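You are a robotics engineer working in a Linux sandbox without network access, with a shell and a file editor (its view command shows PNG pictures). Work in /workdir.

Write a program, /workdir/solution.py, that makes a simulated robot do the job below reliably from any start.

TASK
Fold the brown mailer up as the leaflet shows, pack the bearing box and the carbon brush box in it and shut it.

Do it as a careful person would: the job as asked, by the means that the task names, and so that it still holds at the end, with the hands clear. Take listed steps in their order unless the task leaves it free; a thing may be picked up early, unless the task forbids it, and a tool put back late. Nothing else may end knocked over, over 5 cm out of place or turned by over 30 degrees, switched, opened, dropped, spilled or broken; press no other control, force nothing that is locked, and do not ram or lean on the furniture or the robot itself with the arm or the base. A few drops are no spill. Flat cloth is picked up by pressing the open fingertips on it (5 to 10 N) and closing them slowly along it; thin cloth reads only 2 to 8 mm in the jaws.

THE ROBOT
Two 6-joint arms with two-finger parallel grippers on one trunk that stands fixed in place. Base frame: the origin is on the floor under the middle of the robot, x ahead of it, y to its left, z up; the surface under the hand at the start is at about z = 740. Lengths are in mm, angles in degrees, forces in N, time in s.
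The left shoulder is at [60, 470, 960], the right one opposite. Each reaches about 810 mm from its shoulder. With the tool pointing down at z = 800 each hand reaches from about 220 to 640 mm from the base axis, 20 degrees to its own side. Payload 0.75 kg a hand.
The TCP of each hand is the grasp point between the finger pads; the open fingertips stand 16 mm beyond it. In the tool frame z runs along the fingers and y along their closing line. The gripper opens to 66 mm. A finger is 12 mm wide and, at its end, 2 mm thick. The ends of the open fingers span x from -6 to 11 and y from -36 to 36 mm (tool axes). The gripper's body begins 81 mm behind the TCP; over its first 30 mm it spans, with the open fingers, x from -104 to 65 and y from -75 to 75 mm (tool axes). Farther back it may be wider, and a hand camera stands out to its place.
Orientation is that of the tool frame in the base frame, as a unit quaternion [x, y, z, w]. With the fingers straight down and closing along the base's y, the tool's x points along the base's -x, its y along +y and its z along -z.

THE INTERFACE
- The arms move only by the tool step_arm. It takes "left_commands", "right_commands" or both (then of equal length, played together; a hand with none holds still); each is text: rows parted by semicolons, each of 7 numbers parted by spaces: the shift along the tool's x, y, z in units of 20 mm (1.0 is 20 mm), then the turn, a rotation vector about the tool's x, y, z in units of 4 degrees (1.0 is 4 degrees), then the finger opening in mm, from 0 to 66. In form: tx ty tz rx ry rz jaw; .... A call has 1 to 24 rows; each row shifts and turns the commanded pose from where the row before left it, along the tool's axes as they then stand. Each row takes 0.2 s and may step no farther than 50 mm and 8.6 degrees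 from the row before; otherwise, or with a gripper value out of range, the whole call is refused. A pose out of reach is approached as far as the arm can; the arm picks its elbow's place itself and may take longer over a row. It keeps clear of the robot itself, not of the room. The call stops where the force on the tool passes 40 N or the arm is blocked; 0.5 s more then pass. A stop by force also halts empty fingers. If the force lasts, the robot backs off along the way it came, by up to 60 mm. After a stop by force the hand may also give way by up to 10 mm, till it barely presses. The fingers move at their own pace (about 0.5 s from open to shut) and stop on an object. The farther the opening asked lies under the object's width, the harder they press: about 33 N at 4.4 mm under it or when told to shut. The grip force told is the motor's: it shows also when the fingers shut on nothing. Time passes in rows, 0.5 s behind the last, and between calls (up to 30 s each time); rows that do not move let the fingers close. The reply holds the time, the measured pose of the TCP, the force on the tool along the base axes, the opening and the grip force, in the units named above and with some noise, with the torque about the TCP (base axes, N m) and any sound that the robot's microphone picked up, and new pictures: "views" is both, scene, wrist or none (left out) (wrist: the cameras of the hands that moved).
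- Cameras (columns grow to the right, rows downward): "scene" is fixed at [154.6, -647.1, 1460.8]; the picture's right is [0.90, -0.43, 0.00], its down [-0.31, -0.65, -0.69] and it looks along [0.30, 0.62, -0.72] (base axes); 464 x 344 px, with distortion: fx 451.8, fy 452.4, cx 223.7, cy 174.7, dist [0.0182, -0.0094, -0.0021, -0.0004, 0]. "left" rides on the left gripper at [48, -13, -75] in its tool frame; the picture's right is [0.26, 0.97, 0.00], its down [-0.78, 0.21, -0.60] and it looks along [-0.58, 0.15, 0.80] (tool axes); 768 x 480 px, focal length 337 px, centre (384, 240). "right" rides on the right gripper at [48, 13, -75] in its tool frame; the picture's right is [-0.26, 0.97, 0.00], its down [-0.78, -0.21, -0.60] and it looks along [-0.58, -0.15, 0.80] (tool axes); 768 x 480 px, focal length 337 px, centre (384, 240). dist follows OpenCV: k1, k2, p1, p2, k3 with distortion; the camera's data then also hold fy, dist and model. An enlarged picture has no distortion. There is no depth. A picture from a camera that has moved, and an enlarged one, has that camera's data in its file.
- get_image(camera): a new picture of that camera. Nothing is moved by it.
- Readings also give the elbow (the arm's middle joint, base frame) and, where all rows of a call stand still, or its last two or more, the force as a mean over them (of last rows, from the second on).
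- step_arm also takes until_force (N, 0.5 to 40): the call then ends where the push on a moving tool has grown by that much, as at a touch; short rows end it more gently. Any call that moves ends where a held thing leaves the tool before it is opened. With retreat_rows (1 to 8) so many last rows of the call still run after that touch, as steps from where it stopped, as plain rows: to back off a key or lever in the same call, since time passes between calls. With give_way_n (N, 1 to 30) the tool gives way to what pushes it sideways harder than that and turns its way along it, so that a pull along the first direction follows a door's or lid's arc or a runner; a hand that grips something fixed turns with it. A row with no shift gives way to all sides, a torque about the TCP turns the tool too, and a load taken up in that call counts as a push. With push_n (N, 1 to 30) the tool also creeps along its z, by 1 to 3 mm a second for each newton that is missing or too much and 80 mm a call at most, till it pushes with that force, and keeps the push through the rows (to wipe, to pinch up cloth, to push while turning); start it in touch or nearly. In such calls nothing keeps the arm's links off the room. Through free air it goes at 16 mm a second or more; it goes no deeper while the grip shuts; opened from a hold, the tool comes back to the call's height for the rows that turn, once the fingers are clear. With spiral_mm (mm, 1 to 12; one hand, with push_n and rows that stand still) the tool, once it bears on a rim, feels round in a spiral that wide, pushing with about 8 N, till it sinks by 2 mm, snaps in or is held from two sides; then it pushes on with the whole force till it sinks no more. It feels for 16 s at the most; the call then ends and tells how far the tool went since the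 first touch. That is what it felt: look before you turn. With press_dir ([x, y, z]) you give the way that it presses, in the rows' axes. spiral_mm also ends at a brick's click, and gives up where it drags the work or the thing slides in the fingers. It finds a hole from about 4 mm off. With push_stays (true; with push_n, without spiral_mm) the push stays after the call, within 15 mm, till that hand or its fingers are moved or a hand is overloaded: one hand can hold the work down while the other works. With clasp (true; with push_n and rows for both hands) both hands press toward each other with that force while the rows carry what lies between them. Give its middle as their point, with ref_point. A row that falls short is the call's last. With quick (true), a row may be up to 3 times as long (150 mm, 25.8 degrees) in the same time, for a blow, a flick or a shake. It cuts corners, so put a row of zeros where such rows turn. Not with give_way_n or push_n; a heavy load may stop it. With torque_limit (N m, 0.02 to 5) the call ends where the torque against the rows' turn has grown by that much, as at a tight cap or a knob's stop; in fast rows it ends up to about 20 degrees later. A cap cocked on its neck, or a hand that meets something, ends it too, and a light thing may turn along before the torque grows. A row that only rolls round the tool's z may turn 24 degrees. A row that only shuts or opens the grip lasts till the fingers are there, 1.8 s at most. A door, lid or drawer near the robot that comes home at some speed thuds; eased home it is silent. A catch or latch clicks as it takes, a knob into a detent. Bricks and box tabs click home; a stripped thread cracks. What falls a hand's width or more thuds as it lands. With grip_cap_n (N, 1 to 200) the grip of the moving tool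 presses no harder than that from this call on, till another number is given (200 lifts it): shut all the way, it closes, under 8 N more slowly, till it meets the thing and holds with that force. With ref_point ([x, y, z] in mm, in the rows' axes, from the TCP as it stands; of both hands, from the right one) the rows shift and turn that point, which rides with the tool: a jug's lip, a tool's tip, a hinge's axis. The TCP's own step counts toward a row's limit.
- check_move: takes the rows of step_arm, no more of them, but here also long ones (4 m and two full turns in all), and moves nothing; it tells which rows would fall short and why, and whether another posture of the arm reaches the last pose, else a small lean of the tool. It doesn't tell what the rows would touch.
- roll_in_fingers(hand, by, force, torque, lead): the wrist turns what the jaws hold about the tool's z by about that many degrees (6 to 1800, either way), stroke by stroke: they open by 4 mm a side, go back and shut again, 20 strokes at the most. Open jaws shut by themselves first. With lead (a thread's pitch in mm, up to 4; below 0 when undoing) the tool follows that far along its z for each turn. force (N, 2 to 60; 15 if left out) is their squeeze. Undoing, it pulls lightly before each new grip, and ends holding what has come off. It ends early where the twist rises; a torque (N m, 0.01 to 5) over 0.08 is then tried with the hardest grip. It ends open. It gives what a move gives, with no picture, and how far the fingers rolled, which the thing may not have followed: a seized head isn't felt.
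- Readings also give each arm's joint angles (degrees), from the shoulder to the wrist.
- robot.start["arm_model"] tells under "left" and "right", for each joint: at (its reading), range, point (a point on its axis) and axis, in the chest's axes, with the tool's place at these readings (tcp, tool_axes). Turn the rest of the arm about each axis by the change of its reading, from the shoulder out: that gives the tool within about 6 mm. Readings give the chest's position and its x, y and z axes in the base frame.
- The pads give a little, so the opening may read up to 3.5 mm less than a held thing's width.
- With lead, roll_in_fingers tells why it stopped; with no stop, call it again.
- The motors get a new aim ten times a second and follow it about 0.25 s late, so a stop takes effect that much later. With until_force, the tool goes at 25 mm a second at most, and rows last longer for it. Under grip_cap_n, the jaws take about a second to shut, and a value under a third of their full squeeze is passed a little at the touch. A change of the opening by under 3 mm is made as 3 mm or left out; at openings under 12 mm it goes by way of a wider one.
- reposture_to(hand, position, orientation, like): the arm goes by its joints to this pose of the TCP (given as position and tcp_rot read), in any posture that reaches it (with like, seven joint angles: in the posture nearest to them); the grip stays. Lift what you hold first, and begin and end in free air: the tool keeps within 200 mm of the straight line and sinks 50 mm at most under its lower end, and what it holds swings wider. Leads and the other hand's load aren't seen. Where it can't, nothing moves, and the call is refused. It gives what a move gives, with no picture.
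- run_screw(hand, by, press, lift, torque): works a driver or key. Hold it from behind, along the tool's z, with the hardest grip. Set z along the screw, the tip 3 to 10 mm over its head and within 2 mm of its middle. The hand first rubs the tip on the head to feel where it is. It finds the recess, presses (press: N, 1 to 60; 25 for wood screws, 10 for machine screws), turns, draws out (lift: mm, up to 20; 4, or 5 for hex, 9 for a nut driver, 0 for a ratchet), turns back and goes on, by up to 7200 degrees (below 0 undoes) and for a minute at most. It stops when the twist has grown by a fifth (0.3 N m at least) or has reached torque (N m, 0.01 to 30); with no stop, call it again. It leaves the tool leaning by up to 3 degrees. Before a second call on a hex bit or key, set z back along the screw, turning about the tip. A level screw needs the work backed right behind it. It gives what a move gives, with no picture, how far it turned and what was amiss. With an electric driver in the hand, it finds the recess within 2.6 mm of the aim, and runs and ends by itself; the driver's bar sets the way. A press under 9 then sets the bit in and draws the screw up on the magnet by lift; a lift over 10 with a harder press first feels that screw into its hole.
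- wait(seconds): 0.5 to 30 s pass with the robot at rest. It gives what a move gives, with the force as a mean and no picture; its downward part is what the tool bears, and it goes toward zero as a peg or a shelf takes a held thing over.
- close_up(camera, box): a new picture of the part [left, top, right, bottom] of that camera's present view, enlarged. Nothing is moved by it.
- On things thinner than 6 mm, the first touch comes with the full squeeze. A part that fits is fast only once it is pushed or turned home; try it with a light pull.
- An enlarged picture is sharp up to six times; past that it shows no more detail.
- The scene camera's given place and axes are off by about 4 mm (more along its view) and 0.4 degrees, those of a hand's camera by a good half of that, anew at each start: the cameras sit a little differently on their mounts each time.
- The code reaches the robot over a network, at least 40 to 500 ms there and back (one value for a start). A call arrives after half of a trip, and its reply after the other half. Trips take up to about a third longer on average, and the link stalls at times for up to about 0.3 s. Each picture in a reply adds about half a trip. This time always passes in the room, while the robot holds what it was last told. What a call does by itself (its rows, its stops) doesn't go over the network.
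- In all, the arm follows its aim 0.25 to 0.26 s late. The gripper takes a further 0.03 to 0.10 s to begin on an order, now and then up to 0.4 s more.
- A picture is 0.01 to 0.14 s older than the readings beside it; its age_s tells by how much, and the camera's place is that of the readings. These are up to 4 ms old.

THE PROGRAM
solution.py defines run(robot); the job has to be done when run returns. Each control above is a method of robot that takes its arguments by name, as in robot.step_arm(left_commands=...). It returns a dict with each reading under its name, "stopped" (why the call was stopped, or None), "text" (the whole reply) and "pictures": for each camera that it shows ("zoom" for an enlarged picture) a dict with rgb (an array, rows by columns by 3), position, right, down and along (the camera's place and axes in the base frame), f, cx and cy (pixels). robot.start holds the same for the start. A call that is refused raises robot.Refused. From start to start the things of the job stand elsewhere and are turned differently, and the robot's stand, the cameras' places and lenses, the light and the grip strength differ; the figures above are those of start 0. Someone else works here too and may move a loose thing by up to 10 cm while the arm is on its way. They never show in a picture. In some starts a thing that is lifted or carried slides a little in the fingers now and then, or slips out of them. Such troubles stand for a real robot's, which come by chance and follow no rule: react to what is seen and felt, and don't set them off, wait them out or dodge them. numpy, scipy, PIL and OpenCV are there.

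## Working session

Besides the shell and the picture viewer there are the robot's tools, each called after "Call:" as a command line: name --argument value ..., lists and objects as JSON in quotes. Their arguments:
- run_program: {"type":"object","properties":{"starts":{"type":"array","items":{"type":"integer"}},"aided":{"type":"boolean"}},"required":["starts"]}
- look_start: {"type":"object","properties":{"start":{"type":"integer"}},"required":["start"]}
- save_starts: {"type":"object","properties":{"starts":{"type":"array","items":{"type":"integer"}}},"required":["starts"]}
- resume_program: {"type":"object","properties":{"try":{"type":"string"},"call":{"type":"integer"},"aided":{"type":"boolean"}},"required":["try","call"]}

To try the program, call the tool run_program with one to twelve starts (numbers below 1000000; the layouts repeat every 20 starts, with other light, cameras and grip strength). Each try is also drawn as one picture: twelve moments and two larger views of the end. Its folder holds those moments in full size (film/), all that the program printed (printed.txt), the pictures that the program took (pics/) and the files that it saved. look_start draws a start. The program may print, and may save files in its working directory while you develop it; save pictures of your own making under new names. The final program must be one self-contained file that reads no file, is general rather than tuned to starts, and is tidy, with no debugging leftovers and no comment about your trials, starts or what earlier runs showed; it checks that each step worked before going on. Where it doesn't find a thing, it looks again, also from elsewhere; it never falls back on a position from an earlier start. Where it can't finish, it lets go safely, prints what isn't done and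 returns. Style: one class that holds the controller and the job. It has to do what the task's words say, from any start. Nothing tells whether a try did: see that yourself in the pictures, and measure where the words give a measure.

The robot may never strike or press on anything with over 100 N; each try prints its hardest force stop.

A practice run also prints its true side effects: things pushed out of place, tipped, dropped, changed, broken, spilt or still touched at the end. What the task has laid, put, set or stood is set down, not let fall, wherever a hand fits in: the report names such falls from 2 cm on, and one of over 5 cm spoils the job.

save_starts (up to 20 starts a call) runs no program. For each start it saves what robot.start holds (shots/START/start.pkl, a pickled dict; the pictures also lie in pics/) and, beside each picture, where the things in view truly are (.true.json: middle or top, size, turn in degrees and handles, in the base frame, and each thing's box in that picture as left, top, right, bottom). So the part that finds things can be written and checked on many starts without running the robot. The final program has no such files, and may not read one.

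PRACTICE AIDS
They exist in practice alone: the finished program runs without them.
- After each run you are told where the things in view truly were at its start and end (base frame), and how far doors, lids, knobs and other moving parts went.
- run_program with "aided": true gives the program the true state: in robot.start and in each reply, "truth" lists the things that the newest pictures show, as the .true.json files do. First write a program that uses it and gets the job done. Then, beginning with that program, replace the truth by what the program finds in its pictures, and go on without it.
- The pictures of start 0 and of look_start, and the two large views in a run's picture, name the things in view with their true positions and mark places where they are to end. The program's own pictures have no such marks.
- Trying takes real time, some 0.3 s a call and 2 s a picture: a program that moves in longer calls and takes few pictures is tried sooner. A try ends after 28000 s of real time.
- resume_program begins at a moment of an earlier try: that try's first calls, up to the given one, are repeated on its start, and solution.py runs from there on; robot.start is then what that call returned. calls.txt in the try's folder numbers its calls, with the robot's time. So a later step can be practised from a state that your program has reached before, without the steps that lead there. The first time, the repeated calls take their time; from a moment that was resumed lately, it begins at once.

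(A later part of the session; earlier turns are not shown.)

```bash
cd /workdir && cat src/5_job.py
```

```text
    # ---------------------------------------------------------------- working the card

    def hold(self, hand, x, y, azimuth, tilt, roll=0, weight=25, z=None):
        """Holds the mailer down with the shut fingertips."""
        down = self.point(hand, vec(x, y, z or BOARD + 5 * cos_sin(tilt)[1]), azimuth, tilt, roll)
        way = [above(down, 50, 70), above(down, 12), down]
        self.travel(hand, way)
        self.move(hand, way[:2], grip_cap_n=200)
        self.check_unmoved(hand)
        self.move(hand, [down], 4)
        for _ in range(3):
            self.bear(hand, down, weight)
            if abs(self.reply[hand + "_force"][2] - weight) < 3:
                break

    def start_crease(self, sites, out, length, squeeze=12, weight=27, drag=4):
        """Lifts a flat panel: one fingertip presses inside its crease, the other pinches its edge, and the hand rolls.

        A site is a hand and a point of the edge, which lies by length from the crease in the direction out."""
        def pose(hand, edge, facing, angle, shift=0, up=0, push=0):
            c, s = cos_sin(angle)
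            along, rise = 64 - length + length * c, length * s - BOARD
            z = turn(np.cross(out, EZ) * np.degrees(np.arctan2(rise, along))) @ -EZ
            return self.at(hand, edge + (shift - 64) * out + (BOARD + up - min(0, length * s)) * EZ, z,
                           facing * np.cross(out, EZ), np.hypot(along, rise), -out, -push * EZ)

        def course(*way):
            return [pose(*way, 0, 5, 110)] + [pose(*way, angle) for angle in range(0, 55, 9)]

        way = self.best_way([(*site, facing) for site in sites for facing in (1, -1)], course)
        hand, roll = way[0], partial(pose, *way)
        inward = -self.box[:3, :3] @ (out * (SIDE[hand], 1, 1))
        self.travel(hand, course(*way))
        self.move(hand, [roll(-2, 5, 40), roll(-2, 5, 6)], grip_cap_n=squeeze)
        self.check_unmoved(hand)
        self.settle(hand)
        self.move(hand, [roll(-2, 5, 0, 4), roll(-2, -5, 0, 4), roll(-2, -3, 0, 4)], 2)
        self.bear(hand, roll(1, -3), weight)
        play = 0
        for angle in range(2, 55, 4):
            T, jaw, _ = roll(angle, -3)
            held = self.bear(hand, (T, jaw - play - 4.5), weight, drag * inward, stay=2 * (angle < 4), gripping=True)
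            play = jaw - self.grip(hand)
            if not held or play > 7:
                break
        here = self.aimed(hand), min(66, self.reply[hand + "_grip_width"] + 4), -14 * EZ
        self.move(hand, [here], stay=1, grip_cap_n=200)
        self.move(hand, [above(here, 8)], 5)
        self.move(hand, [roll(angle, 0, 40)], 15)
        self.move(hand, [roll(angle / 2, 0, 110)], 15)

    def drag(self):
        """Pinches the strip of floor between two slots and slides the blank toward its site, as far as one hand can."""
        def pose(hand, side, wrist, x=0, z=1.5, jaw=25, push=2, part=0):
            T, jaw, force = self.at(hand, vec(86.5 * side - 4.7 * wrist + x, 0, z + 2.4), lean(90 - 90 * wrist, 27), wrist * EX,
                                    jaw, force=-push * EZ)
            return blend(self.box, self.site, part) @ inverse(self.box) @ T, jaw, force

        def course(hand, *grasp):
            path = [pose(hand, *grasp, 0, 90, 58)] + [pose(hand, *grasp, part=part) for part in np.linspace(0, 1, 11)]
            while path and (self.strain(hand, path) > 0 or self.posture(hand, path) is None):
                path.pop()
            return path

        way, path = max((((hand, side, wrist), course(hand, side, wrist)) for wrist, side, hand in product((1, -1), (1, -1), HANDS)),
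                        key=lambda found: len(found[1]))
        if len(path) < 3:
            raise Failed("no hand can slide the blank")
        hand, grasp = way[0], partial(pose, *way)
        self.travel(hand, path)
        self.move(hand, [grasp(0, z, 58, 0) for z in (30, 8)])
        self.check_unmoved(hand)
        self.settle(hand)
        self.move(hand, [grasp(0, 3, 58, 0)] + [grasp(x, 1.5, 58, 6) for x in (0, -5, 5, 0)], 3)
        self.move(hand, [grasp(push=6)], stay=4, grip_cap_n=16)
        if self.grip(hand) > 30:
            self.move(hand, path[1:], 8, gripping=True)
            self.box = on_bench(*place_of(self.aimed(hand) @ inverse(path[1][0]) @ self.box))
        here = self.aimed(hand), 50, -3 * EZ
        self.move(hand, [here], stay=2, grip_cap_n=200)
        self.move(hand, [above(here, 10)], 3)
        self.move(hand, [above(here, 80)])

    def shift(self):
        """Takes the mailer by its front wall and slides it to its site."""
        def pose(hand, part, z, jaw):
            T, jaw, force = self.at(hand, vec(35, -56.5, z), lean(0, 8), EX, jaw)
            return blend(self.box, self.site, part) @ inverse(self.box) @ T, jaw, force

        def course(hand):
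            return [pose(hand, 0, 110, 50)] + [pose(hand, part, 35, 0) for part in np.linspace(0, 1, 6)]

        hand, = self.best_way([(hand,) for hand in HANDS], course)
        self.travel(hand, course(hand))
        self.move(hand, [pose(hand, 0, z, 50) for z in (110, 70)], 15)
        self.check_unmoved(hand)
        self.move(hand, [pose(hand, 0, 35, 50)], 15)
        self.settle(hand)
        self.move(hand, course(hand)[1:2], stay=5, grip_cap_n=16)
        self.move(hand, course(hand)[1:], 8)
        self.settle(hand)
        self.box = self.site
        self.move(hand, [pose(hand, 1, 35, 40)], stay=1, grip_cap_n=200)
        self.move(hand, [pose(hand, 1, 110, 40)], 15)

    def front_wall(self, hand):
        """Scoops the front wall up with one of the open fingers and bends it far over, so that it springs back upright."""
        def pose(angle, reach, tilt, jaw, push=0):
            c, s = cos_sin(angle)
            z = turn(EY * np.interp(angle, (45, 120), (0, 18))) @ turn(EX * tilt) @ -EZ
            return self.at(hand, vec(60, -56.5 - reach * c - 1.5 * s, 1.5 + reach * s - 1.5 * c), z, EX, jaw, -EY, push * vec(0, s, c))

        keys = [(2, 62, 23, 66, 0), (2, 47, 25, 66, 0), (22, 45, 28, 66, 3), (45, 44, 28, 60, 4), (90, 42, 20, 40, 5),
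                (120, 44, 15, 30, 6), (138, 46, 10, 20, 6), (150 + 3 * self.tries, 46, 8, 20, 12)]
        way = [pose(60, 110, 15, 66), pose(20, 68, 20, 66), pose(*keys[0])]
        if self.seen["front"] > 55:
            keys = keys_from(keys, self.seen["front"] - 25)
            way = [above(pose(*keys[0]), up) for up in (70, 0)]
        self.hold(OTHER[hand], 55, 15, 20, 42)
        self.travel(hand, way + [pose(*key) for key in keys])
        self.move(hand, way, 12)
        self.sweep(hand, pose, keys, 6)
        self.press(hand, pose(*keys[-1]), 26)
        self.call("wait", seconds=6)
        self.sweep(hand, pose, [keys[-1], (140, 46, 10, 20, 5), (110, 44, 18, 30, 2), (78, 46, 22, 30, 0), (80, 110, 15, 30, 0)])
        self.withdraw(OTHER[hand])
        self.angles.update({"front": 88, "left front ear": -25, "right front ear": -25})

    def behind_lid(self, hand, angle, reach, x, azimuth, tilt, forward=0, down=0):
        """Waypoint of the fingertips on the outside of the back wall and the lid, when these stand at that angle."""
        c, s = cos_sin(angle)
        return self.point(hand, vec(x, 56.5 + reach * c + 3.5 * s, 1.5 + reach * s - 3.5 * c), azimuth, tilt, force=vec(0, -forward, -down))

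    def lift_lid(self, hand):
        """Reaches under the lid from the side and sets it upright, while the other hand holds the floor."""
        pose = partial(self.behind_lid, hand)
        keys = [(6, 115, 165, 10, 50), (6, 115, 119, 10, 50), (20, 115, 116, 18, 62), (35, 110, 100, 28, 76), (55, 105, 70, 30, 80),
                (75, 80, 45, 30, 76), (88, 60, 40, 30, 70), (60, 70, 50, 30, 74), (37, 90, 72, 28, 76), (36, 110, 170, 26, 72)]
        way = [pose(40, 150, 190, 10, 50), pose(*keys[0])]
        self.hold(OTHER[hand], 30, -5, -12, 30, roll=180)
        self.travel(hand, way + [pose(*key) for key in keys])
        self.move(hand, way, 15)
        self.sweep(hand, pose, keys)
        self.withdraw(OTHER[hand])
        self.angles["back"] = 45

    def back_wall(self, hand):
        """Bends the back wall far over the floor, while the other hand holds a side flap."""
        pose = partial(self.behind_lid, hand)
        keys = keys_from([(33, 108, 78, 27, 75, 0, 0), (55, 110, 66, 30, 80, 0, 1), (75, 88, 56, 30, 76, 2, 2), (100, 70, 46, 30, 62, 3, 3),
                          (122, 60, 34, 22, 48, 3, 4), (137, 52, 26, 10, 38, 3, 6), (151 + 3 * self.tries, 47, 24, 0, 30, 1, 12)],
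                         np.clip(self.seen["back"] - 12, 33, 70))
        way = [pose(*keys[0][:2], x, *keys[0][3:5]) for x in (170, keys[0][2])]
        self.hold(OTHER[hand], 115, -12, -8, 49, weight=32)
        self.travel(hand, way + [pose(*key) for key in keys])
        self.move(hand, way, 15)
        self.sweep(hand, pose, keys)
        self.press(hand, pose(*keys[-1]), 18)
        self.call("wait", seconds=6)
        self.sweep(hand, pose, [keys[-1], (140, 50, 35, 10, 35, 0, 4), (110, 55, 45, 25, 52, 0, 0), (70, 60, 60, 30, 66, 0, 0)])
        self.move(hand, [pose(65, 65, 200, 25, 55)])
        self.withdraw(OTHER[hand])
        self.angles.update({"back": 86, "left back ear": -15, "right back ear": -15})

    def pinch_flap(self, hand, name, root, keys):
        """Pushes a flap of an upright wall round with one finger and pinches it against the wall, which the other finger backs."""
        side, name = np.sign(root[1]), f"{hand} {name}"

        def pose(angle, reach, height, azimuth, tilt, clear):
            c, s = cos_sin(angle)
            tip = vec(*root, height) + reach * vec(c, -side * s, 0) + 2 * vec(s, side * c, 0)
            return self.at(hand, tip, lean(azimuth, tilt), heading(azimuth, 90), np.clip(58 + clear - side * tip[1], 0, 66), -side * EY)

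        way = [above((pose(*keys[0])[0], 0), up, back) for up, back in ((40, 60), (0, 0))]
        self.travel(hand, way + [pose(*key) for key in keys])
        self.move(hand, way, 15)
        self.sweep(hand, pose, keys)
        self.call("wait", seconds=4)
        T, jaw, _ = pose(*keys[-1])
        out = T[:3, 1] * np.sign(T[:3, 1] @ self.box[:3, 1] * side)
        self.move(hand, [(frame(p=out * (jaw - width) / 2) @ T, width, NO_FORCE) for width in np.linspace(jaw, 64, 7)[1:]])
        wide = frame(p=out * (jaw - 58) / 2) @ T, 66
        self.move(hand, [above(wide, 0, back) for back in (0, 85)], 12)
        self.angles[name] = 88

    def ears(self, hand):
        self.hold(OTHER[hand], 30, -25, -13, 20, roll=194)
        self.pinch_flap(hand, "back ear", (90, 56.5), [(-52, 46, 27, -18, 52, 4), (30, 44, 28, -14, 48, 6), (90, 38, 36, -10, 51, 16),
                                                       (105, 35, 38, -8, 55, 16), (120, 32, 39, -5, 60, 3), (152, 31, 39, -3, 65, -2)])
        self.pinch_flap(hand, "front ear", (90, -56.5), [(-50, 46, 28, 0, 20, 4), (30, 44, 28, 0, 22, 6), (90, 38, 30, 0, 22, 14),
                                                         (105, 36, 31, 0, 21, 14), (120, 34, 32, 0, 20, 3), (152, 33, 32, 0, 20, -2)])
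        self.withdraw(OTHER[hand])

    def side_wall(self, hand):
        """Scoops a side flap up with the outer finger, rolls it over the ears with the inner one and pinches it shut."""
        def pose(finger, outer, top, inner, reach, gap, depth, tilt, roll, jaw, push=0):
            T, z = fold({"right outer": outer, "right top": top, "right inner": inner})["right inner"], lean(0, tilt)
            return self.at(hand, apply(T, [155.1 + reach, -11, -gap]) + depth * z, z, turn(-EZ * roll) @ EY, jaw, finger * EX, push * T[:3, 2])

        def pinch(x, tilt, jaw, push):
            return self.at(hand, vec(x, -11, 15), lean(0, tilt), EY, jaw, force=-push * EZ)

        lift = [(1, 0, 0, 24, 60, 0, 17, 15, 15, 66), (1, 0, 0, 24, 52, 0, 14, 15, 15, 66), (1, 12, 8, 34, 52, 0, 14, 12, 12, 60),
                (1, 35, 14, 42, 38, 0, 0, 12, 8, 40), (1, 65, 14, 44, 38, 0, 0, 12, 4, 26), (1, 92, 14, 44, 38, 0, 0, 12, 4, 26)]
        change = [lift[-2], (1, 38, 2, 25, 38, 4, 0, 12, 8, 40), (1, 38, 2, 25, 38, 4, -40, 12, 8, 40),
                  (-1, 35, 2, 25, 38, 14, -45, 12, 8, 66), (-1, 35, 2, 25, 38, 14, 0, 12, 8, 66)]
        over = [(-1, 35, 2, 25, 18, 12, 0, 12, 8, 66, 0), (-1, 60, 8, 34, 16, 2, 0, 12, 4, 66, 1), (-1, 90, 15, 42, 14, 1, 0, 12, 0, 66, 6),
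                (-1, 90, 45, 42, 14, 1, 0, 12, 0, 66, 8), (-1, 90, 75, 42, 14, 1, 0, 12, 0, 66, 8), (-1, 90, 90, 42, 16, 1, 0, 12, 0, 66, 7),
                (-1, 90, 90, 50, 42, 0, 0, 8, 0, 48, 4), (-1, 90, 90, 72, 44, 0, 0, -2, 0, 26, 3)]
        way = [pose(1, 0, 0, 24, 64, 0, -60, 15, 15, 66), pose(*lift[0])]
        self.hold(OTHER[hand], 28, -25, -13, 20, roll=194)
        self.travel(hand, way + [pose(*key) for key in lift + over])
        self.move(hand, way, 15)
        self.sweep(hand, pose, lift)
        self.move(hand, [pose(*key) for key in change + over[:1]], 15)
        self.sweep(hand, pose, over, 6)
        self.sweep(hand, pinch, [(85, -2, 20, 0), (86, -2, 3, 0)])
        for _ in range(3):
            self.sweep(hand, pinch, [(86, -2, 3, 0), (89, 10, 3, -2), (90, -4, 3, 10)])
            if self.reply[hand + "_grip_width"] < 12:
                break
        self.sweep(hand, pinch, [(90, -4, 3, 10), (90, -4, 3, 16), (90, 0, 30, 0)])
        self.move(hand, [above(pinch(90, 0, 30, 0), 85)])
        self.withdraw(OTHER[hand])
        self.angles.update({f"{hand} {name}": 90 for name in ("outer", "top", "inner")})

    def lock_side(self, hand):
        """Presses on top of a rolled side wall, so that its tabs click into the floor's slots."""
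        def pose(z, push=0):
            return self.at(hand, vec(87.5, -11, z), -EZ, EY, force=-push * EZ)

        self.travel(hand, [pose(130), pose(58)])
        self.move(hand, [pose(66)])
        self.check_unmoved(hand)
        self.settle(hand)
        self.move(hand, [pose(58, 3), pose(58, 20 + 5 * self.tries)], 3, stay=2)
        self.move(hand, [pose(66)], 5)
        self.move(hand, [pose(130)])

    def hold_goods(self, hand):
        """Holds the mailer down by the small box on the hand's own side."""
        self.hold(hand, 33, 0, -90, 25, roll=181, z=21.5)

    def tuck(self):
        """Takes the tuck flap loosely between the fingers, from the side, and turns it about its crease."""
        def pose(angle, lead, x, jaw):
            T = fold({"back": 89, "tuck": angle})["tuck"]
            return self.at("right", apply(T, [x, 250, 1.5]), -EX, turn(EX * lead) @ T[:3, :3] @ -EY, jaw)

        keys = [(0, 0, 140, 40), (0, 0, 58, 40), (0, 0, 58, 7), (10, 20, 58, 7), (40, 24, 58, 7), (80, 24, 58, 7), (115, 24, 58, 7)]
        self.hold_goods("left")
        self.travel("right", [pose(*key) for key in keys])
        self.sweep("right", pose, keys)
        self.call("wait", seconds=3)
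        self.sweep("right", pose, [keys[-1], (62, 5, 58, 7), (58, 0, 58, 28), (58, 0, 140, 28)])
        self.withdraw("left")
        self.angles["tuck"] = 57

    def wing(self, hand):
        self.hold_goods(OTHER[hand])
        self.pinch_flap(hand, "wing", (82, 56.5), [(-25, 36, 103, 0, 70, 4), (30, 36, 103, 0, 70, 4), (90, 35, 104, 0, 70, 8),
                                                   (105, 33, 105, 0, 70, 8), (120, 31, 106, 0, 70, 3), (150, 30, 106, 0, 70, -2)])
        self.withdraw(OTHER[hand])

    def shut(self):
        """One finger leads the lid down while the other bends the tuck flap in behind the front wall."""
        def pose(lid, behind, tilt, jaw, gap=0, back=0, down=0):
            T = fold({"back": 89, "lid": lid})["lid"]
            z = turn(EX * tilt) @ lean(0, np.interp(lid, (0, 54), (28, 15)))
            return self.at("right", apply(T, [5, 221.1 - behind, -gap]), z, EX, jaw, EY, vec(0, back, -down))

        keys = [(0, 12, 10, 34, 46, 0, 0), (25, 26, 4, 34, 31, -2, 0), (50, 34, 0, 34, 22, -1, 1), (55, 11, 2, 34, 1, 0, 2),
                (56, 17, 16, 34, 0, 2, 2), (56, 22, 27, 29, 0, 5, 2), (65, 22, 34, 29, 0, 5, 2), (73, 22, 39, 29, 0, 5, 3),
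                (76, 22, 22, 52, 0, 0, 4), (84, 24, 5, 56, 0, 0, 5), (92, 25, 0, 56, 0, 0, 7)]
        way = [above(pose(*keys[0]), up) for up in (70, 0)]
        self.hold("left", 90, 0, 0, 45, roll=-90, weight=18, z=59)
        self.travel("right", way + [pose(*key) for key in keys])
        self.move("right", way, 15)
        self.sweep("right", pose, keys, 6)
        self.call("wait", seconds=6)
        self.sweep("right", pose, [keys[-1], (92, 25, 0, 56, 15, 0, 0), (92, 25, 0, 56, 90, 0, 0)])
        self.withdraw("left")
        self.angles.update({"lid": 90, "tuck": 88})

    # ---------------------------------------------------------------- the small boxes

    def carry(self, name, target):
        """Takes a small box by its sides and sets it down at the target."""
        shape = GOODS[name][0]
        width, length, _ = shape["size"]
        R, wide = aim(lean(-90, 12), EY), min(66, width + 20)

        def pose(place, up, jaw=0, ahead=0):
            return place @ frame(R, vec(0, ahead, 6 + up) - R @ TIP), jaw, NO_FORCE

        def turns():
            return [self.goods[name] @ frame(turn(EZ * yaw)) for yaw in range(0, 360, 90 if width == length else 180)]

        def course(hand, start):
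            return [pose(start, 115, 66, 28), pose(start, 0)]

        def set_down(place):
            self.move(hand, [pose(place, -1)], 8, stay=1)
            self.move(hand, [pose(place, 0, width + 7)], stay=2, grip_cap_n=200)
            self.move(hand, [pose(place, 65, width + 7), pose(place, 110, width + 7, -40)], 12)
            self.goods[name] = place

        if self.goods.get(name) is None:
            self.find(name)
        delivery = [pose(target, 85, ahead=-30), pose(target, 0)]
        hands = [hand for hand in HANDS if self.strain(hand, delivery) < 40 and self.posture(hand, delivery) is not None]
        hand, start = self.best_way(list(product(hands, turns())), course)
        self.travel(hand, course(hand, start))
        self.move(hand, course(hand, start)[:1])
        self.goods[name] = spot(shape, self.picture(hand), start[2, 3] - TABLE)
        if self.goods[name] is None or not any(near(start, place, 25, 20) for place in turns()):
            raise Failed(f"the {name} is no longer where it was")
        start = min(turns(), key=lambda place: np.linalg.norm(place[:3, :3] - start[:3, :3]))
        self.move(hand, [pose(start, 70, wide), pose(start, 30, wide)])
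        self.settle(hand)
        self.move(hand, [pose(start, 0, wide)], 8)
        self.goods[name] = None
        self.move(hand, [pose(start, 0)], stay=5, grip_cap_n=20)
        self.move(hand, [pose(start, 85)], 15, gripping=True)
        if abs(self.grip(hand) - width) > 5:
            raise Failed(f"the {name} isn't in the fingers")
        self.travel(hand, delivery)
        self.move(hand, [pose(target, 65)], gripping=True)
        if abs(self.grip(hand) - width) > 5:
            raise Failed(f"the {name} has slipped out")
        try:
            self.check_unmoved(hand)
        except Failed:
            self.travel(hand, [pose(start, 85), pose(start, 0)])
            set_down(start)
            raise
        self.settle(hand)
        set_down(target)

    def choose_sites(self):
        """Chooses the hand that lifts the lid, where the bench is barer, and where the mailer stands for each part of the job."""
        self.bench = [*self.views.values(), *filter(None, [self.look_down(hand, *place) for hand in HANDS for place in ((540, 330), (430, 220))])]
        zone = np.array(list(product(range(450, 600, 10), range(200, 380, 10), [TABLE])))
        card = apply(self.box, surface(self.angles))

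        def clutter(hand):
            points = zone * (1, -SIDE[hand], 1)
            return cluttered(self.bench, points[np.linalg.norm((points[:, None] - card)[..., :2], axis=2).min(1) > 30])

        self.lead = min(HANDS, key=clutter)
        s = -SIDE[self.lead]
        self.sites = dict(creases=on_bench(365, 10 * s, -90), walls=on_bench(388, 30 * s, 12 * s - 90), box=on_bench(385, 5 * s - 5, -88))

    def make_room(self, name):
        """Moves a small box to bare bench nearby if it lies where the blank or a hand is to go."""
        shape, hand, _ = GOODS[name]
        card, stops = surface(self.angles), [self.box, *self.sites.values()]
        reach = list(product(np.arange(120, 290, 20) * SIDE[self.lead], range(115, 240, 20), [0]))
        swept = np.concatenate([apply(blend(a, b, part), card[card[:, 2] < 35]) for a, b in zip(stops, stops[1:]) for part in np.linspace(0, 1, 6)]
                               + [apply(self.sites["walls"], reach)])

        def clearance(place, points=swept):
            return (np.abs(apply(inverse(place), points)[:, :2]) - shape["size"][:2] / 2).max(1)

        def merit(place):
            foot = apply(place, np.array(list(product(np.linspace(-0.7, 0.7, 7), np.linspace(-0.7, 0.7, 7), [0]))) * shape["size"])
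            return (min(clearance(place).min(), 32) - 80 * cluttered(self.bench, foot[clearance(self.goods[name], foot) > 12])
                    - 0.03 * np.linalg.norm(place[:3, 3] - self.goods[name][:3, 3]))

        self.find(name)
        places = [on_bench(x, -y * SIDE[hand], -90) for x in range(290, 551, 10) for y in range(160, 401, 10) if np.hypot(x - 100, y - 470) < 530]
        best = max(places, key=merit)
        if clearance(self.goods[name]).min() > 16 or merit(best) < merit(self.goods[name]) + 4:
            return self.cleared.add(name)
        self.carry(name, best)

    def berth(self, name):
        return self.box @ frame(p=(*GOODS[name][2], BOARD))

    def is_packed(self, name):
        """Whether the small box is seen to lie in its place, clear of where the lid's flaps go."""
        shape, own, _ = GOODS[name]
        place = spot(shape, self.views[OTHER[own]], BOARD)
        if place is None or not near(self.box, place, 90, 181):
            return False
        self.goods[name] = place
        x, y, _ = apply(inverse(self.box) @ place, shape["corners"][:, 1:]).T
        return np.abs(x).max() < 76 and y.min() > -45 and near(self.berth(name), place, (9, 15, 9), 181)

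    # ---------------------------------------------------------------- the job

    def back_off(self):
        """Lets go and draws both hands back."""
        for hand in sorted(set(HANDS) - set(self.parked), key=lambda hand: -self.force[hand][2]):
            with suppress(Failed):
                opening = min(66, self.reply[hand + "_grip_width"] + 12) if self.reply[hand + "_grip_width"] > 2 else 0
                self.move(hand, [(self.tool(hand), opening, NO_FORCE)], stay=2, grip_cap_n=200)
                if self.tool(hand)[2, 3] < 960:
                    self.withdraw(hand)

    def attempt(self, action, worked=()):
        try:
            action()
        except Failed as trouble:
            print("Trouble:", trouble)
            self.back_off()
        if self.calibrated:
            self.look(worked)

    def achieve(self, what, done, action, worked=(), tries=4):
        """Does the action, with the mailer at its site, till a look shows that it is done."""
        for self.tries in range(tries):
            if done():
                return
            for _ in range(5):
                if self.site is not None and not near(self.site, self.box, (16, 9, 9), 4):
                    self.attempt(self.shift if self.angles["front"] > 60 else self.drag)
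            self.attempt(action, worked)
        if not done():
            raise Failed(f"{what} didn't work")

    def bend(self, least, action, tries=4):
        """Does the action till these creases are bent by at least so much."""
        self.achieve("bending the " + " and the ".join(least), lambda: all(self.angles[name] >= least[name] for name in least),
                     action, least, tries)

    def prepare(self):
        self.achieve("calibrating the arms", lambda: self.calibrated, self.calibrate)
        self.bend({"back": 13}, partial(self.start_crease, list(product(HANDS, (vec(102, 108.3, 0), vec(-102, 108.3, 0)))), EY, 52), 8)
        self.achieve("looking over the bench", lambda: self.sites, self.choose_sites)
        for name in GOODS:
            self.achieve(f"moving the {name} aside", lambda: name in self.cleared, partial(self.make_room, name), tries=5)
        self.site = self.sites["creases"]
        for hand in HANDS:
            self.bend({hand + " inner": 14}, partial(self.start_crease, [(hand, vec(207.4, 0, 0))], EX, 56, 8, 25, 2), 8)

    def raise_walls(self):
        self.site = self.sites["walls"]
        self.bend({"front": 11}, partial(self.start_crease, list(product(HANDS, (vec(60, -111.4, 0), vec(-60, -111.4, 0)))), -EY, 55), 8)
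        self.bend({"front": 84}, partial(self.front_wall, OTHER[self.lead]))
        self.bend({"back": 30}, partial(self.lift_lid, self.lead))
        self.bend({"back": 84}, partial(self.back_wall, self.lead))

    def turn_ears_in(self):
        self.site = self.sites["box"]
        for hand in HANDS:
            self.bend({hand + " front ear": 65, hand + " back ear": 65}, partial(self.ears, hand))

    def roll_sides(self):
        for hand in HANDS:
            clicks = self.clicks
            self.bend({hand + " outer": 75, hand + " top": 55, hand + " inner": 65}, partial(self.side_wall, hand))
            self.achieve(f"locking the {hand} side wall", lambda: self.clicks >= clicks + 2, partial(self.lock_side, hand), tries=3)

    def pack(self):
        for name in GOODS:
            self.achieve(f"packing the {name}", partial(self.is_packed, name), lambda: self.carry(name, self.berth(name)), tries=6)

    def close(self):
        self.bend({"tuck": 42}, self.tuck)
        for hand in reversed(HANDS):
            self.bend({hand + " wing": 78}, partial(self.wing, hand))
        self.bend({"lid": 85, "tuck": 75}, self.shut)

    def run(self):
        stages = {"starting the creases": self.prepare, "raising the front and back walls": self.raise_walls,
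                  "turning the ears in": self.turn_ears_in, "rolling the side walls over": self.roll_sides,
                  "packing the two boxes": self.pack, "shutting the lid": self.close}
        for what in list(stages):
            try:
                stages[what]()
            except Failed as trouble:
                self.back_off()
                print(f"Stopped, as {trouble}. Not done: {', '.join(stages)}.")
                return
            del stages[what]
        print("The mailer is folded, packed and shut.")


def run(robot):
    MailerPacker(robot).run()
```

```bash
cd /workdir && cat src/2_see.py src/4_sight.py
```

```text
# -------------------------------------------------------------------- pictures

def project(view, points):
    d = (np.asarray(points, float) - view["eye"][:3, 3]) @ view["eye"][:3, :3]
    z = np.maximum(d[..., 2], 15.0)
    x, y = d[..., 0] / z, d[..., 1] / z
    if view.get("dist") is not None and len(view["dist"]) == 5:
        k1, k2, p1, p2, k3 = view["dist"]
        r = np.minimum(x * x + y * y, 2.0)
        s = 1 + r * (k1 + r * (k2 + r * k3))
        x, y = x * s + 2 * p1 * x * y + p2 * (r + 2 * x * x), y * s + p1 * (r + 2 * y * y) + 2 * p2 * x * y
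    return np.stack([view["cx"] + view["f"] * x, view["cy"] + view.get("fy", view["f"]) * y], -1)


def sample(image, uv, outside=0.0):
    return ndimage.map_coordinates(image, [uv[..., 1], uv[..., 0]], order=1, cval=outside)


def bench_grid(step, height=0):
    """Points all over the part of the bench that the hands can reach."""
    return np.stack(np.meshgrid(np.arange(210, 621, step), np.arange(-560, 561, step), TABLE + height, indexing="ij"), -1)[:, :, 0]


def colours_at(view, points):
    return np.stack([sample(view["rgb"][..., k], project(view, points)) for k in range(3)], 1)


def bench_colour(view):
    """Colour of the grey bench in a camera's picture: the cooler of the two that make up the middle of the bench."""
    points = bench_grid(6).reshape(-1, 3)
    colours = colours_at(view, points[np.abs(points[:, 1]) < 270])
    colours = colours[colours.max(1) > 0.45 * np.percentile(colours.max(1), 95)]
    warmth = np.log((colours[:, 0] + 5) / (colours[:, 2] + 5))
    card = np.percentile(warmth, 85)
    return np.median(colours[np.abs(warmth - card + 0.47) < 0.15], 0)


def cluttered(views, points):
    """The share of these points of the bench that none of the views shows to be bare."""
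    colours = np.array([np.log((colours_at(view, points) + 6) / (view["grey"] + 6)) for view in views])
    return ((np.ptp(colours, axis=2) > 0.12) | (colours.mean(2) < -0.8)).all(0).sum() / max(len(points), 1)


def tint(view, colour):
    """Adds to the view, for that colour: how far each pixel has it, where it can't be told, and a small picture of votes."""
    if colour not in view:
        rgb = cv2.GaussianBlur(view["rgb"], (0, 0), 0.8) * (view["grey"].mean() / view["grey"]).astype(np.float32)
        red, green, blue = np.log(rgb + 6).transpose(2, 0, 1)
        light = rgb.max(2) / np.percentile(rgb[::4, ::4].max(2), 85)
        if colour == "orange":
            small = cv2.resize(np.clip(255 * (red - green), 0, 255).astype(np.uint8), None, fx=0.25, fy=0.25)
            paint = (red - green - cv2.resize(cv2.medianBlur(small, 61), red.shape[::-1]) / 255 - 0.05) / 0.28
        else:
            paint = (red - blue - 0.06) / 0.42 if colour == "brown" else (blue - red - 0.1) / 0.55
        paint = np.clip(paint, 0, 1).astype(np.float32)
        dark = (light < 0.2) | (light < 0.42) & (np.abs(red - blue) < 0.4)
        dark = cv2.morphologyEx(dark.astype(np.uint8), cv2.MORPH_OPEN, np.ones((5, 5)))
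        votes = np.where(dark, 0, 2 * paint - 1).astype(np.float32)
        view[colour] = dict(paint=paint, hidden=cv2.dilate(dark, np.ones((7, 7))).astype(np.float32),
                            votes=cv2.resize(votes, None, fx=0.25, fy=0.25, interpolation=cv2.INTER_AREA))
    return view[colour]


def shadow(view, shape, frames, scale):
    """Mask of where the thing shows in the picture, at that scale."""
    mask = np.zeros(np.round(np.array(view["rgb"].shape[:2]) * scale).astype(int), np.uint8)
    slabs = shape["corners"][:, 0].astype(int)
    middle, half = placed(frames, shape["corners"]), frames[slabs, :3, 2] * shape["thickness"] / 2
    corners = np.round(((project(view, np.r_[middle + half, middle - half]) + 0.5) * scale - 0.5) * 8).astype(np.int32)
    for face in np.split(corners, np.flatnonzero(np.diff(np.r_[slabs, slabs + len(frames)])) + 1):
        cv2.fillPoly(mask, [face], 1, shift=3)
    return mask


def contour(view, shape, frames):
    """The points of the thing's edges that stand out against the background: slab, place, pixel and outward normal."""
    slabs = shape["edges"][:, 0].astype(int)
    middle, turns = placed(frames, shape["edges"]), frames[slabs, :3, :3]
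    along = project(view, middle + np.einsum("nij,nj->ni", turns, shape["edges"][:, 4:])) - project(view, middle)
    across = along[:, ::-1] * (1, -1) / (np.linalg.norm(along, axis=1, keepdims=True) + 1e-9)
    half = turns[:, :, 2] * shape["thickness"] / 2
    half *= np.sign(((project(view, middle + half) - project(view, middle)) * across).sum(1))[:, None]
    slabs, points, normals = np.r_[slabs, slabs], np.r_[middle + half, middle - half], np.r_[across, -across]
    uv, mask, hidden = project(view, points), shadow(view, shape, frames, 2), tint(view, shape["colour"])["hidden"]
    blocked = sum(sample(mask, 2 * (uv + d * normals) + 0.5, 1) + sample(hidden, uv + (d - 2) * normals, 1) for d in (1, 4))
    return [values[blocked == 0] for values in (slabs, points, uv, normals)]


def edge_gaps(paint, uv, normals, reach):
    """How far along each normal the colour ends, and whether it clearly does."""
    steps = np.arange(-reach - 1, reach + 1.01, 0.5)
    profile = sample(paint, uv[:, None] + steps[:, None] * normals[:, None])
    fall, steps = profile[:, :-4] - profile[:, 4:], steps[2:-2]
    best = (fall * (1 - 0.4 * np.abs(steps) / reach)).argmax(1)
    peak = np.maximum(fall - 0.5 * fall[np.arange(len(uv)), best, None], 0) * (np.abs(steps - steps[best, None]) < 2.1)
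    return peak @ steps / (peak.sum(1) + 1e-9), peak.max(1, initial=0) > 0.08


def locate(shape, views, pose, spread, angles=None, pivot=None, search=True):
    """Fits a thing to pictures, first by its area and then by its edges.

    spread tells how far off the guess may be: shift and turn about the pivot, then each crease. Gives the pose, the
    angles, the share of the edges that were found in their place, and the information on the pose."""
    names = list(shape["panels"])
    pivot = pose if pivot is None else pivot
    guess = np.r_[np.zeros(6), [(angles or {}).get(name, 0.0) for name in names]]
    spread = np.r_[spread, np.zeros(len(guess) - len(spread))] + 1e-3
    x = guess.copy()

    def frames_of(x):
        return pivot @ nudge(x) @ inverse(pivot) @ pose @ np.array(list(fold(dict(zip(names, x[6:])), shape).values()))

    def score(x):
        frames = frames_of(x)
        votes = sum((tint(view, shape["colour"])["votes"] * shadow(view, shape, frames, 0.25)).sum() for view in views)
        return votes - 1.5 * np.abs((x - guess) / spread).sum()

    best = score(x)
    for part, count in ((0.5, 5), (0.5, 5), (0.25, 2), (0.12, 1), (0.12, 1), (0.06, 1)) if search else ():
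        for step in np.diag(part * spread)[spread > 2.5]:
            best, x = max([(best, x)] + [(score(x + k * step), x + k * step) for k in range(-count, count + 1) if k],
                          key=lambda found: found[0])

    hinges = np.array([(k, *point, *axis) for k, (_, point, axis, _) in enumerate(shape["panels"].values())])
    for reach in (12, 9, 6, 4, 3, 2.5) if search else (5, 4, 3, 2.5):
        frames, base = frames_of(x), pivot @ nudge(x)
        hinge_points, hinge_axes = placed(frames, hinges), np.einsum("nij,nj->ni", frames[:, :3, :3], hinges[:, 4:])
        rows, gaps, found = [], [], []
        for view in views:
            slabs, points, uv, normals = contour(view, shape, frames)
            slope = np.stack([((project(view, points + e) - uv) * normals).sum(1) for e in np.eye(3)], 1)
            swing = (np.cross(points[:, None] - hinge_points, slope[:, None]) * hinge_axes).sum(2) * shape["carries"][slabs]
            rows.append(np.c_[slope @ pivot[:3, :3], np.radians(np.c_[np.cross(points - base[:3, 3], slope) @ pivot[:3, :3], swing])])
            gap, clear = edge_gaps(view[shape["colour"]]["paint"], uv, normals, reach)
            gaps.append(gap)
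            found.append(clear)
        J, gaps, found = np.concatenate(rows), np.concatenate(gaps), np.concatenate(found)
        misses = gaps
        for _ in range(4):
            weights = found / (1 + (4 * misses / reach) ** 2)
            information = J.T @ (J * weights[:, None]) + np.diag(spread ** -2.0)
            step = np.linalg.solve(information, J.T @ (weights * gaps) + (guess - x) / spread ** 2)
            misses = gaps - J @ step
        x = x + step
    share = (found & (np.abs(misses) < 1.5)).sum() / max(len(found), 0.05 * len(shape["edges"]), 20)
    return frames_of(x)[0], dict(zip(names, x[6:])), share, information[:6, :6]


def spot(shape, view, height):
    """Finds a small box that lies at that height over the bench by its coloured rim; gives its pose, or None."""
    width, length, top = shape["size"]
    grid = bench_grid(2, height + top)
    paint = sample(tint(view, shape["colour"])["paint"], project(view, grid))
    patch = np.stack(np.mgrid[-70:71:2, -70:71:2], -1)
    found = []
    for yaw in range(0, 90 if width == length else 180, 10):
        out = (np.abs(patch @ turn(EZ * yaw)[:2, :2]) - (width / 2, length / 2)).max(2)
        zones = (np.abs(out + 1.5) < 1.6, 1), (np.abs(out - 15) < 4, -1), (out < -12, -0.4)
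        match = cv2.filter2D(paint, -1, sum(weight * zone / zone.sum() for zone, weight in zones))
        found.append((match.max(), *grid.reshape(-1, 3)[match.argmax(), :2], yaw))
    match, *place = max(found)
    pose, _, share, _ = locate(shape, [view], frame(p=EZ * height) @ on_bench(*place), [4, 4, 0, 0, 0, 6], search=False)
    return pose if match > 0.3 and share > 0.6 else None


    # ---------------------------------------------------------------- looking

    def picture(self, hand):
        self.call("wait", seconds=0.5)
        picture = self.call("get_image", camera=hand)["pictures"][hand]
        view = dict(picture, rgb=np.asarray(picture["rgb"], np.float32), eye=self.eye(hand, self.joints(hand), self.errors[hand]))
        if hand not in self.grey:
            self.grey[hand] = bench_colour(view)
        return dict(view, grey=self.grey[hand])

    def visit(self, hand, waypoint):
        """Takes a picture from the waypoint; gives None if the hand can't get there safely."""
        q = self.posture(hand, [waypoint])
        if q is None or abs(q[4]) < 10 or self.strain(hand, [waypoint]) > 30 or self.room(hand, q, self.obstacles(hand)).min() < 15:
            return None
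        self.travel(hand, [waypoint])
        if self.jaw[hand] < 66:
            self.move(hand, [waypoint])
        return self.picture(hand)

    def park(self, hand):
        """Takes the hand out of the way, to where its camera sees the mailer from the side."""
        y = np.clip(self.box[1, 3], -70, 70)
        post = looking(hand, vec(330, y - 300 * SIDE[hand], 1075), vec(385, y, TABLE + 50), EZ)
        if hand not in self.parked or not near(self.parked[hand], post[0], 25, 5):
            self.travel(hand, [post])
            self.move(hand, [post])
            self.parked[hand] = post[0]

    def survey(self):
        for hand in sorted(HANDS, key=lambda hand: hand in self.parked):
            self.park(hand)
        self.views = {hand: self.picture(hand) for hand in HANDS}

    def look(self, worked=()):
        """Finds how the mailer stands and how its creases are bent, above all those that were worked on."""
        creases = [25 if name in worked or angle != self.seen[name] else 3 if name == "back" else 1.5
                   for name, angle in self.angles.items()]
        self.survey()
        views = list(self.views.values())
        for hand in (*HANDS, None):
            for shift, twist in (12, 5), (50, 20):
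                pose, angles, share, _ = locate(MAILER, views, self.box, [shift, shift, 0, 0, 0, twist, *creases], self.angles)
                if share > 0.6:
                    self.box, self.angles, self.seen = on_bench(*place_of(pose)), angles, dict(angles)
                    return self.survey() if len(self.parked) < 2 else None
            if hand:
                views += filter(None, [self.visit(hand, looking(hand, vec(240, -140 * SIDE[hand], 1090), self.box[:3, 3], EZ))])
        raise Failed("the mailer can't be made out")

    def check_unmoved(self, hand):
        """While the hand is at work, the other one checks, if it is parked, that nobody has moved the mailer."""
        if OTHER[hand] in self.parked:
            before = self.views[OTHER[hand]]
            old, new = (tint(view, "brown")["votes"] for view in (before, self.picture(OTHER[hand])))
            mailer = shadow(before, MAILER, self.box @ np.array(list(fold(self.seen).values())), 0.25)
            if min((mailer * (old > 0.4) * (new < -0.4)).sum(), ((old < -0.4) * (new > 0.4)).sum()) > 0.02 * mailer.sum():
                raise Failed("the mailer has been moved")

    def calibrate(self):
        """Learns the errors of both arms from how the flat blank looks from many sides."""
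        self.errors, sights = {hand: np.zeros(len(ARM_SPREAD)) for hand in HANDS}, []

        def note(hand, view):
            guesses = [self.box] if sights else (locate(MAILER, [view], on_bench(360, 0, yaw), [70, 70, 0, 0, 0, 15])[0]
                                                 for yaw in range(-90, 270, 45))
            for guess in guesses:
                pose, _, share, information = locate(MAILER, [view], guess, [12, 12, 12, 4, 4, 4], pivot=view["eye"])
                if share > 0.7:
                    doubt = np.linalg.inv(information) / 4 + np.diag([0.25] * 3 + [0.06] * 3) ** 2
                    sights.append((hand, self.joints(hand), inverse(pose) @ view["eye"], np.linalg.cholesky(np.linalg.inv(doubt)).T))
                    return self.adjust(sights, guess)

        self.survey()
        for hand in HANDS:
            note(hand, self.views[hand])
        for hand in HANDS:
            x, y, mirror = self.box[0, 3], np.clip(self.box[1, 3], -100, 100), vec(1, SIDE[hand], 1)
            for eye, target, up in VANTAGES:
                view = self.visit(hand, looking(hand, mirror * eye + (0, y / 3, TABLE), mirror * (*target, 0) + (x, y, TABLE),
                                                mirror * heading(up, 90)))
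                if view:
                    note(hand, view)
            self.park(hand)
            self.views[hand] = self.picture(hand)
            self.check_unmoved(hand)
            if sum(sight[0] == hand for sight in sights) < 5:
                raise Failed(f"the {hand} camera saw too little of the mailer")
        self.calibrated = True

    def adjust(self, sights, box):
        """Fits the arms' errors and the blank's place to the sights: hand, joint readings, eye in the blank's frame, weights."""
        def unpack(x):
            return dict(zip(HANDS, x[3:].reshape(2, -1))), box @ nudge(np.r_[x[:2], 0, 0, 0, x[2]])

        def misses(x):
            errors, pose = unpack(x)
            return np.concatenate([x / np.r_[60, 60, 10, ARM_SPREAD, ARM_SPREAD]]
                                  + [weights @ offset_of(inverse(self.eye(hand, q, errors[hand])) @ pose @ eye)
                                     for hand, q, eye, weights in sights])

        x = np.r_[0, 0, 0, self.errors["left"], self.errors["right"]]
        now = misses(x)
        slopes = np.stack([(misses(x + 0.01 * e) - now) / 0.01 for e in np.eye(len(x))], 1)
        for _ in range(3):
            x = x - np.linalg.lstsq(slopes, misses(x), rcond=None)[0]
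        self.errors, self.box = unpack(x)

    def look_down(self, hand, x, y):
        """Takes a picture of the bench so far ahead and to the hand's side, if it can."""
        target = vec(x, -y * SIDE[hand], TABLE)
        return self.visit(hand, looking(hand, target + (-130, 0, 320), target, -EX))

    def find(self, name):
        """Looks over the bench for a small box, first on its own side."""
        shape, own, _ = GOODS[name]
        for hand, place in product((own, OTHER[own]), ((490, 290), (400, 230), (430, 400), (560, 380), (540, 160), (340, 120))):
            view = self.look_down(hand, *place)
            self.goods[name] = view and spot(shape, view, 0)
            if self.goods[name] is not None:
                return
        raise Failed(f"the {name} can't be found")
```

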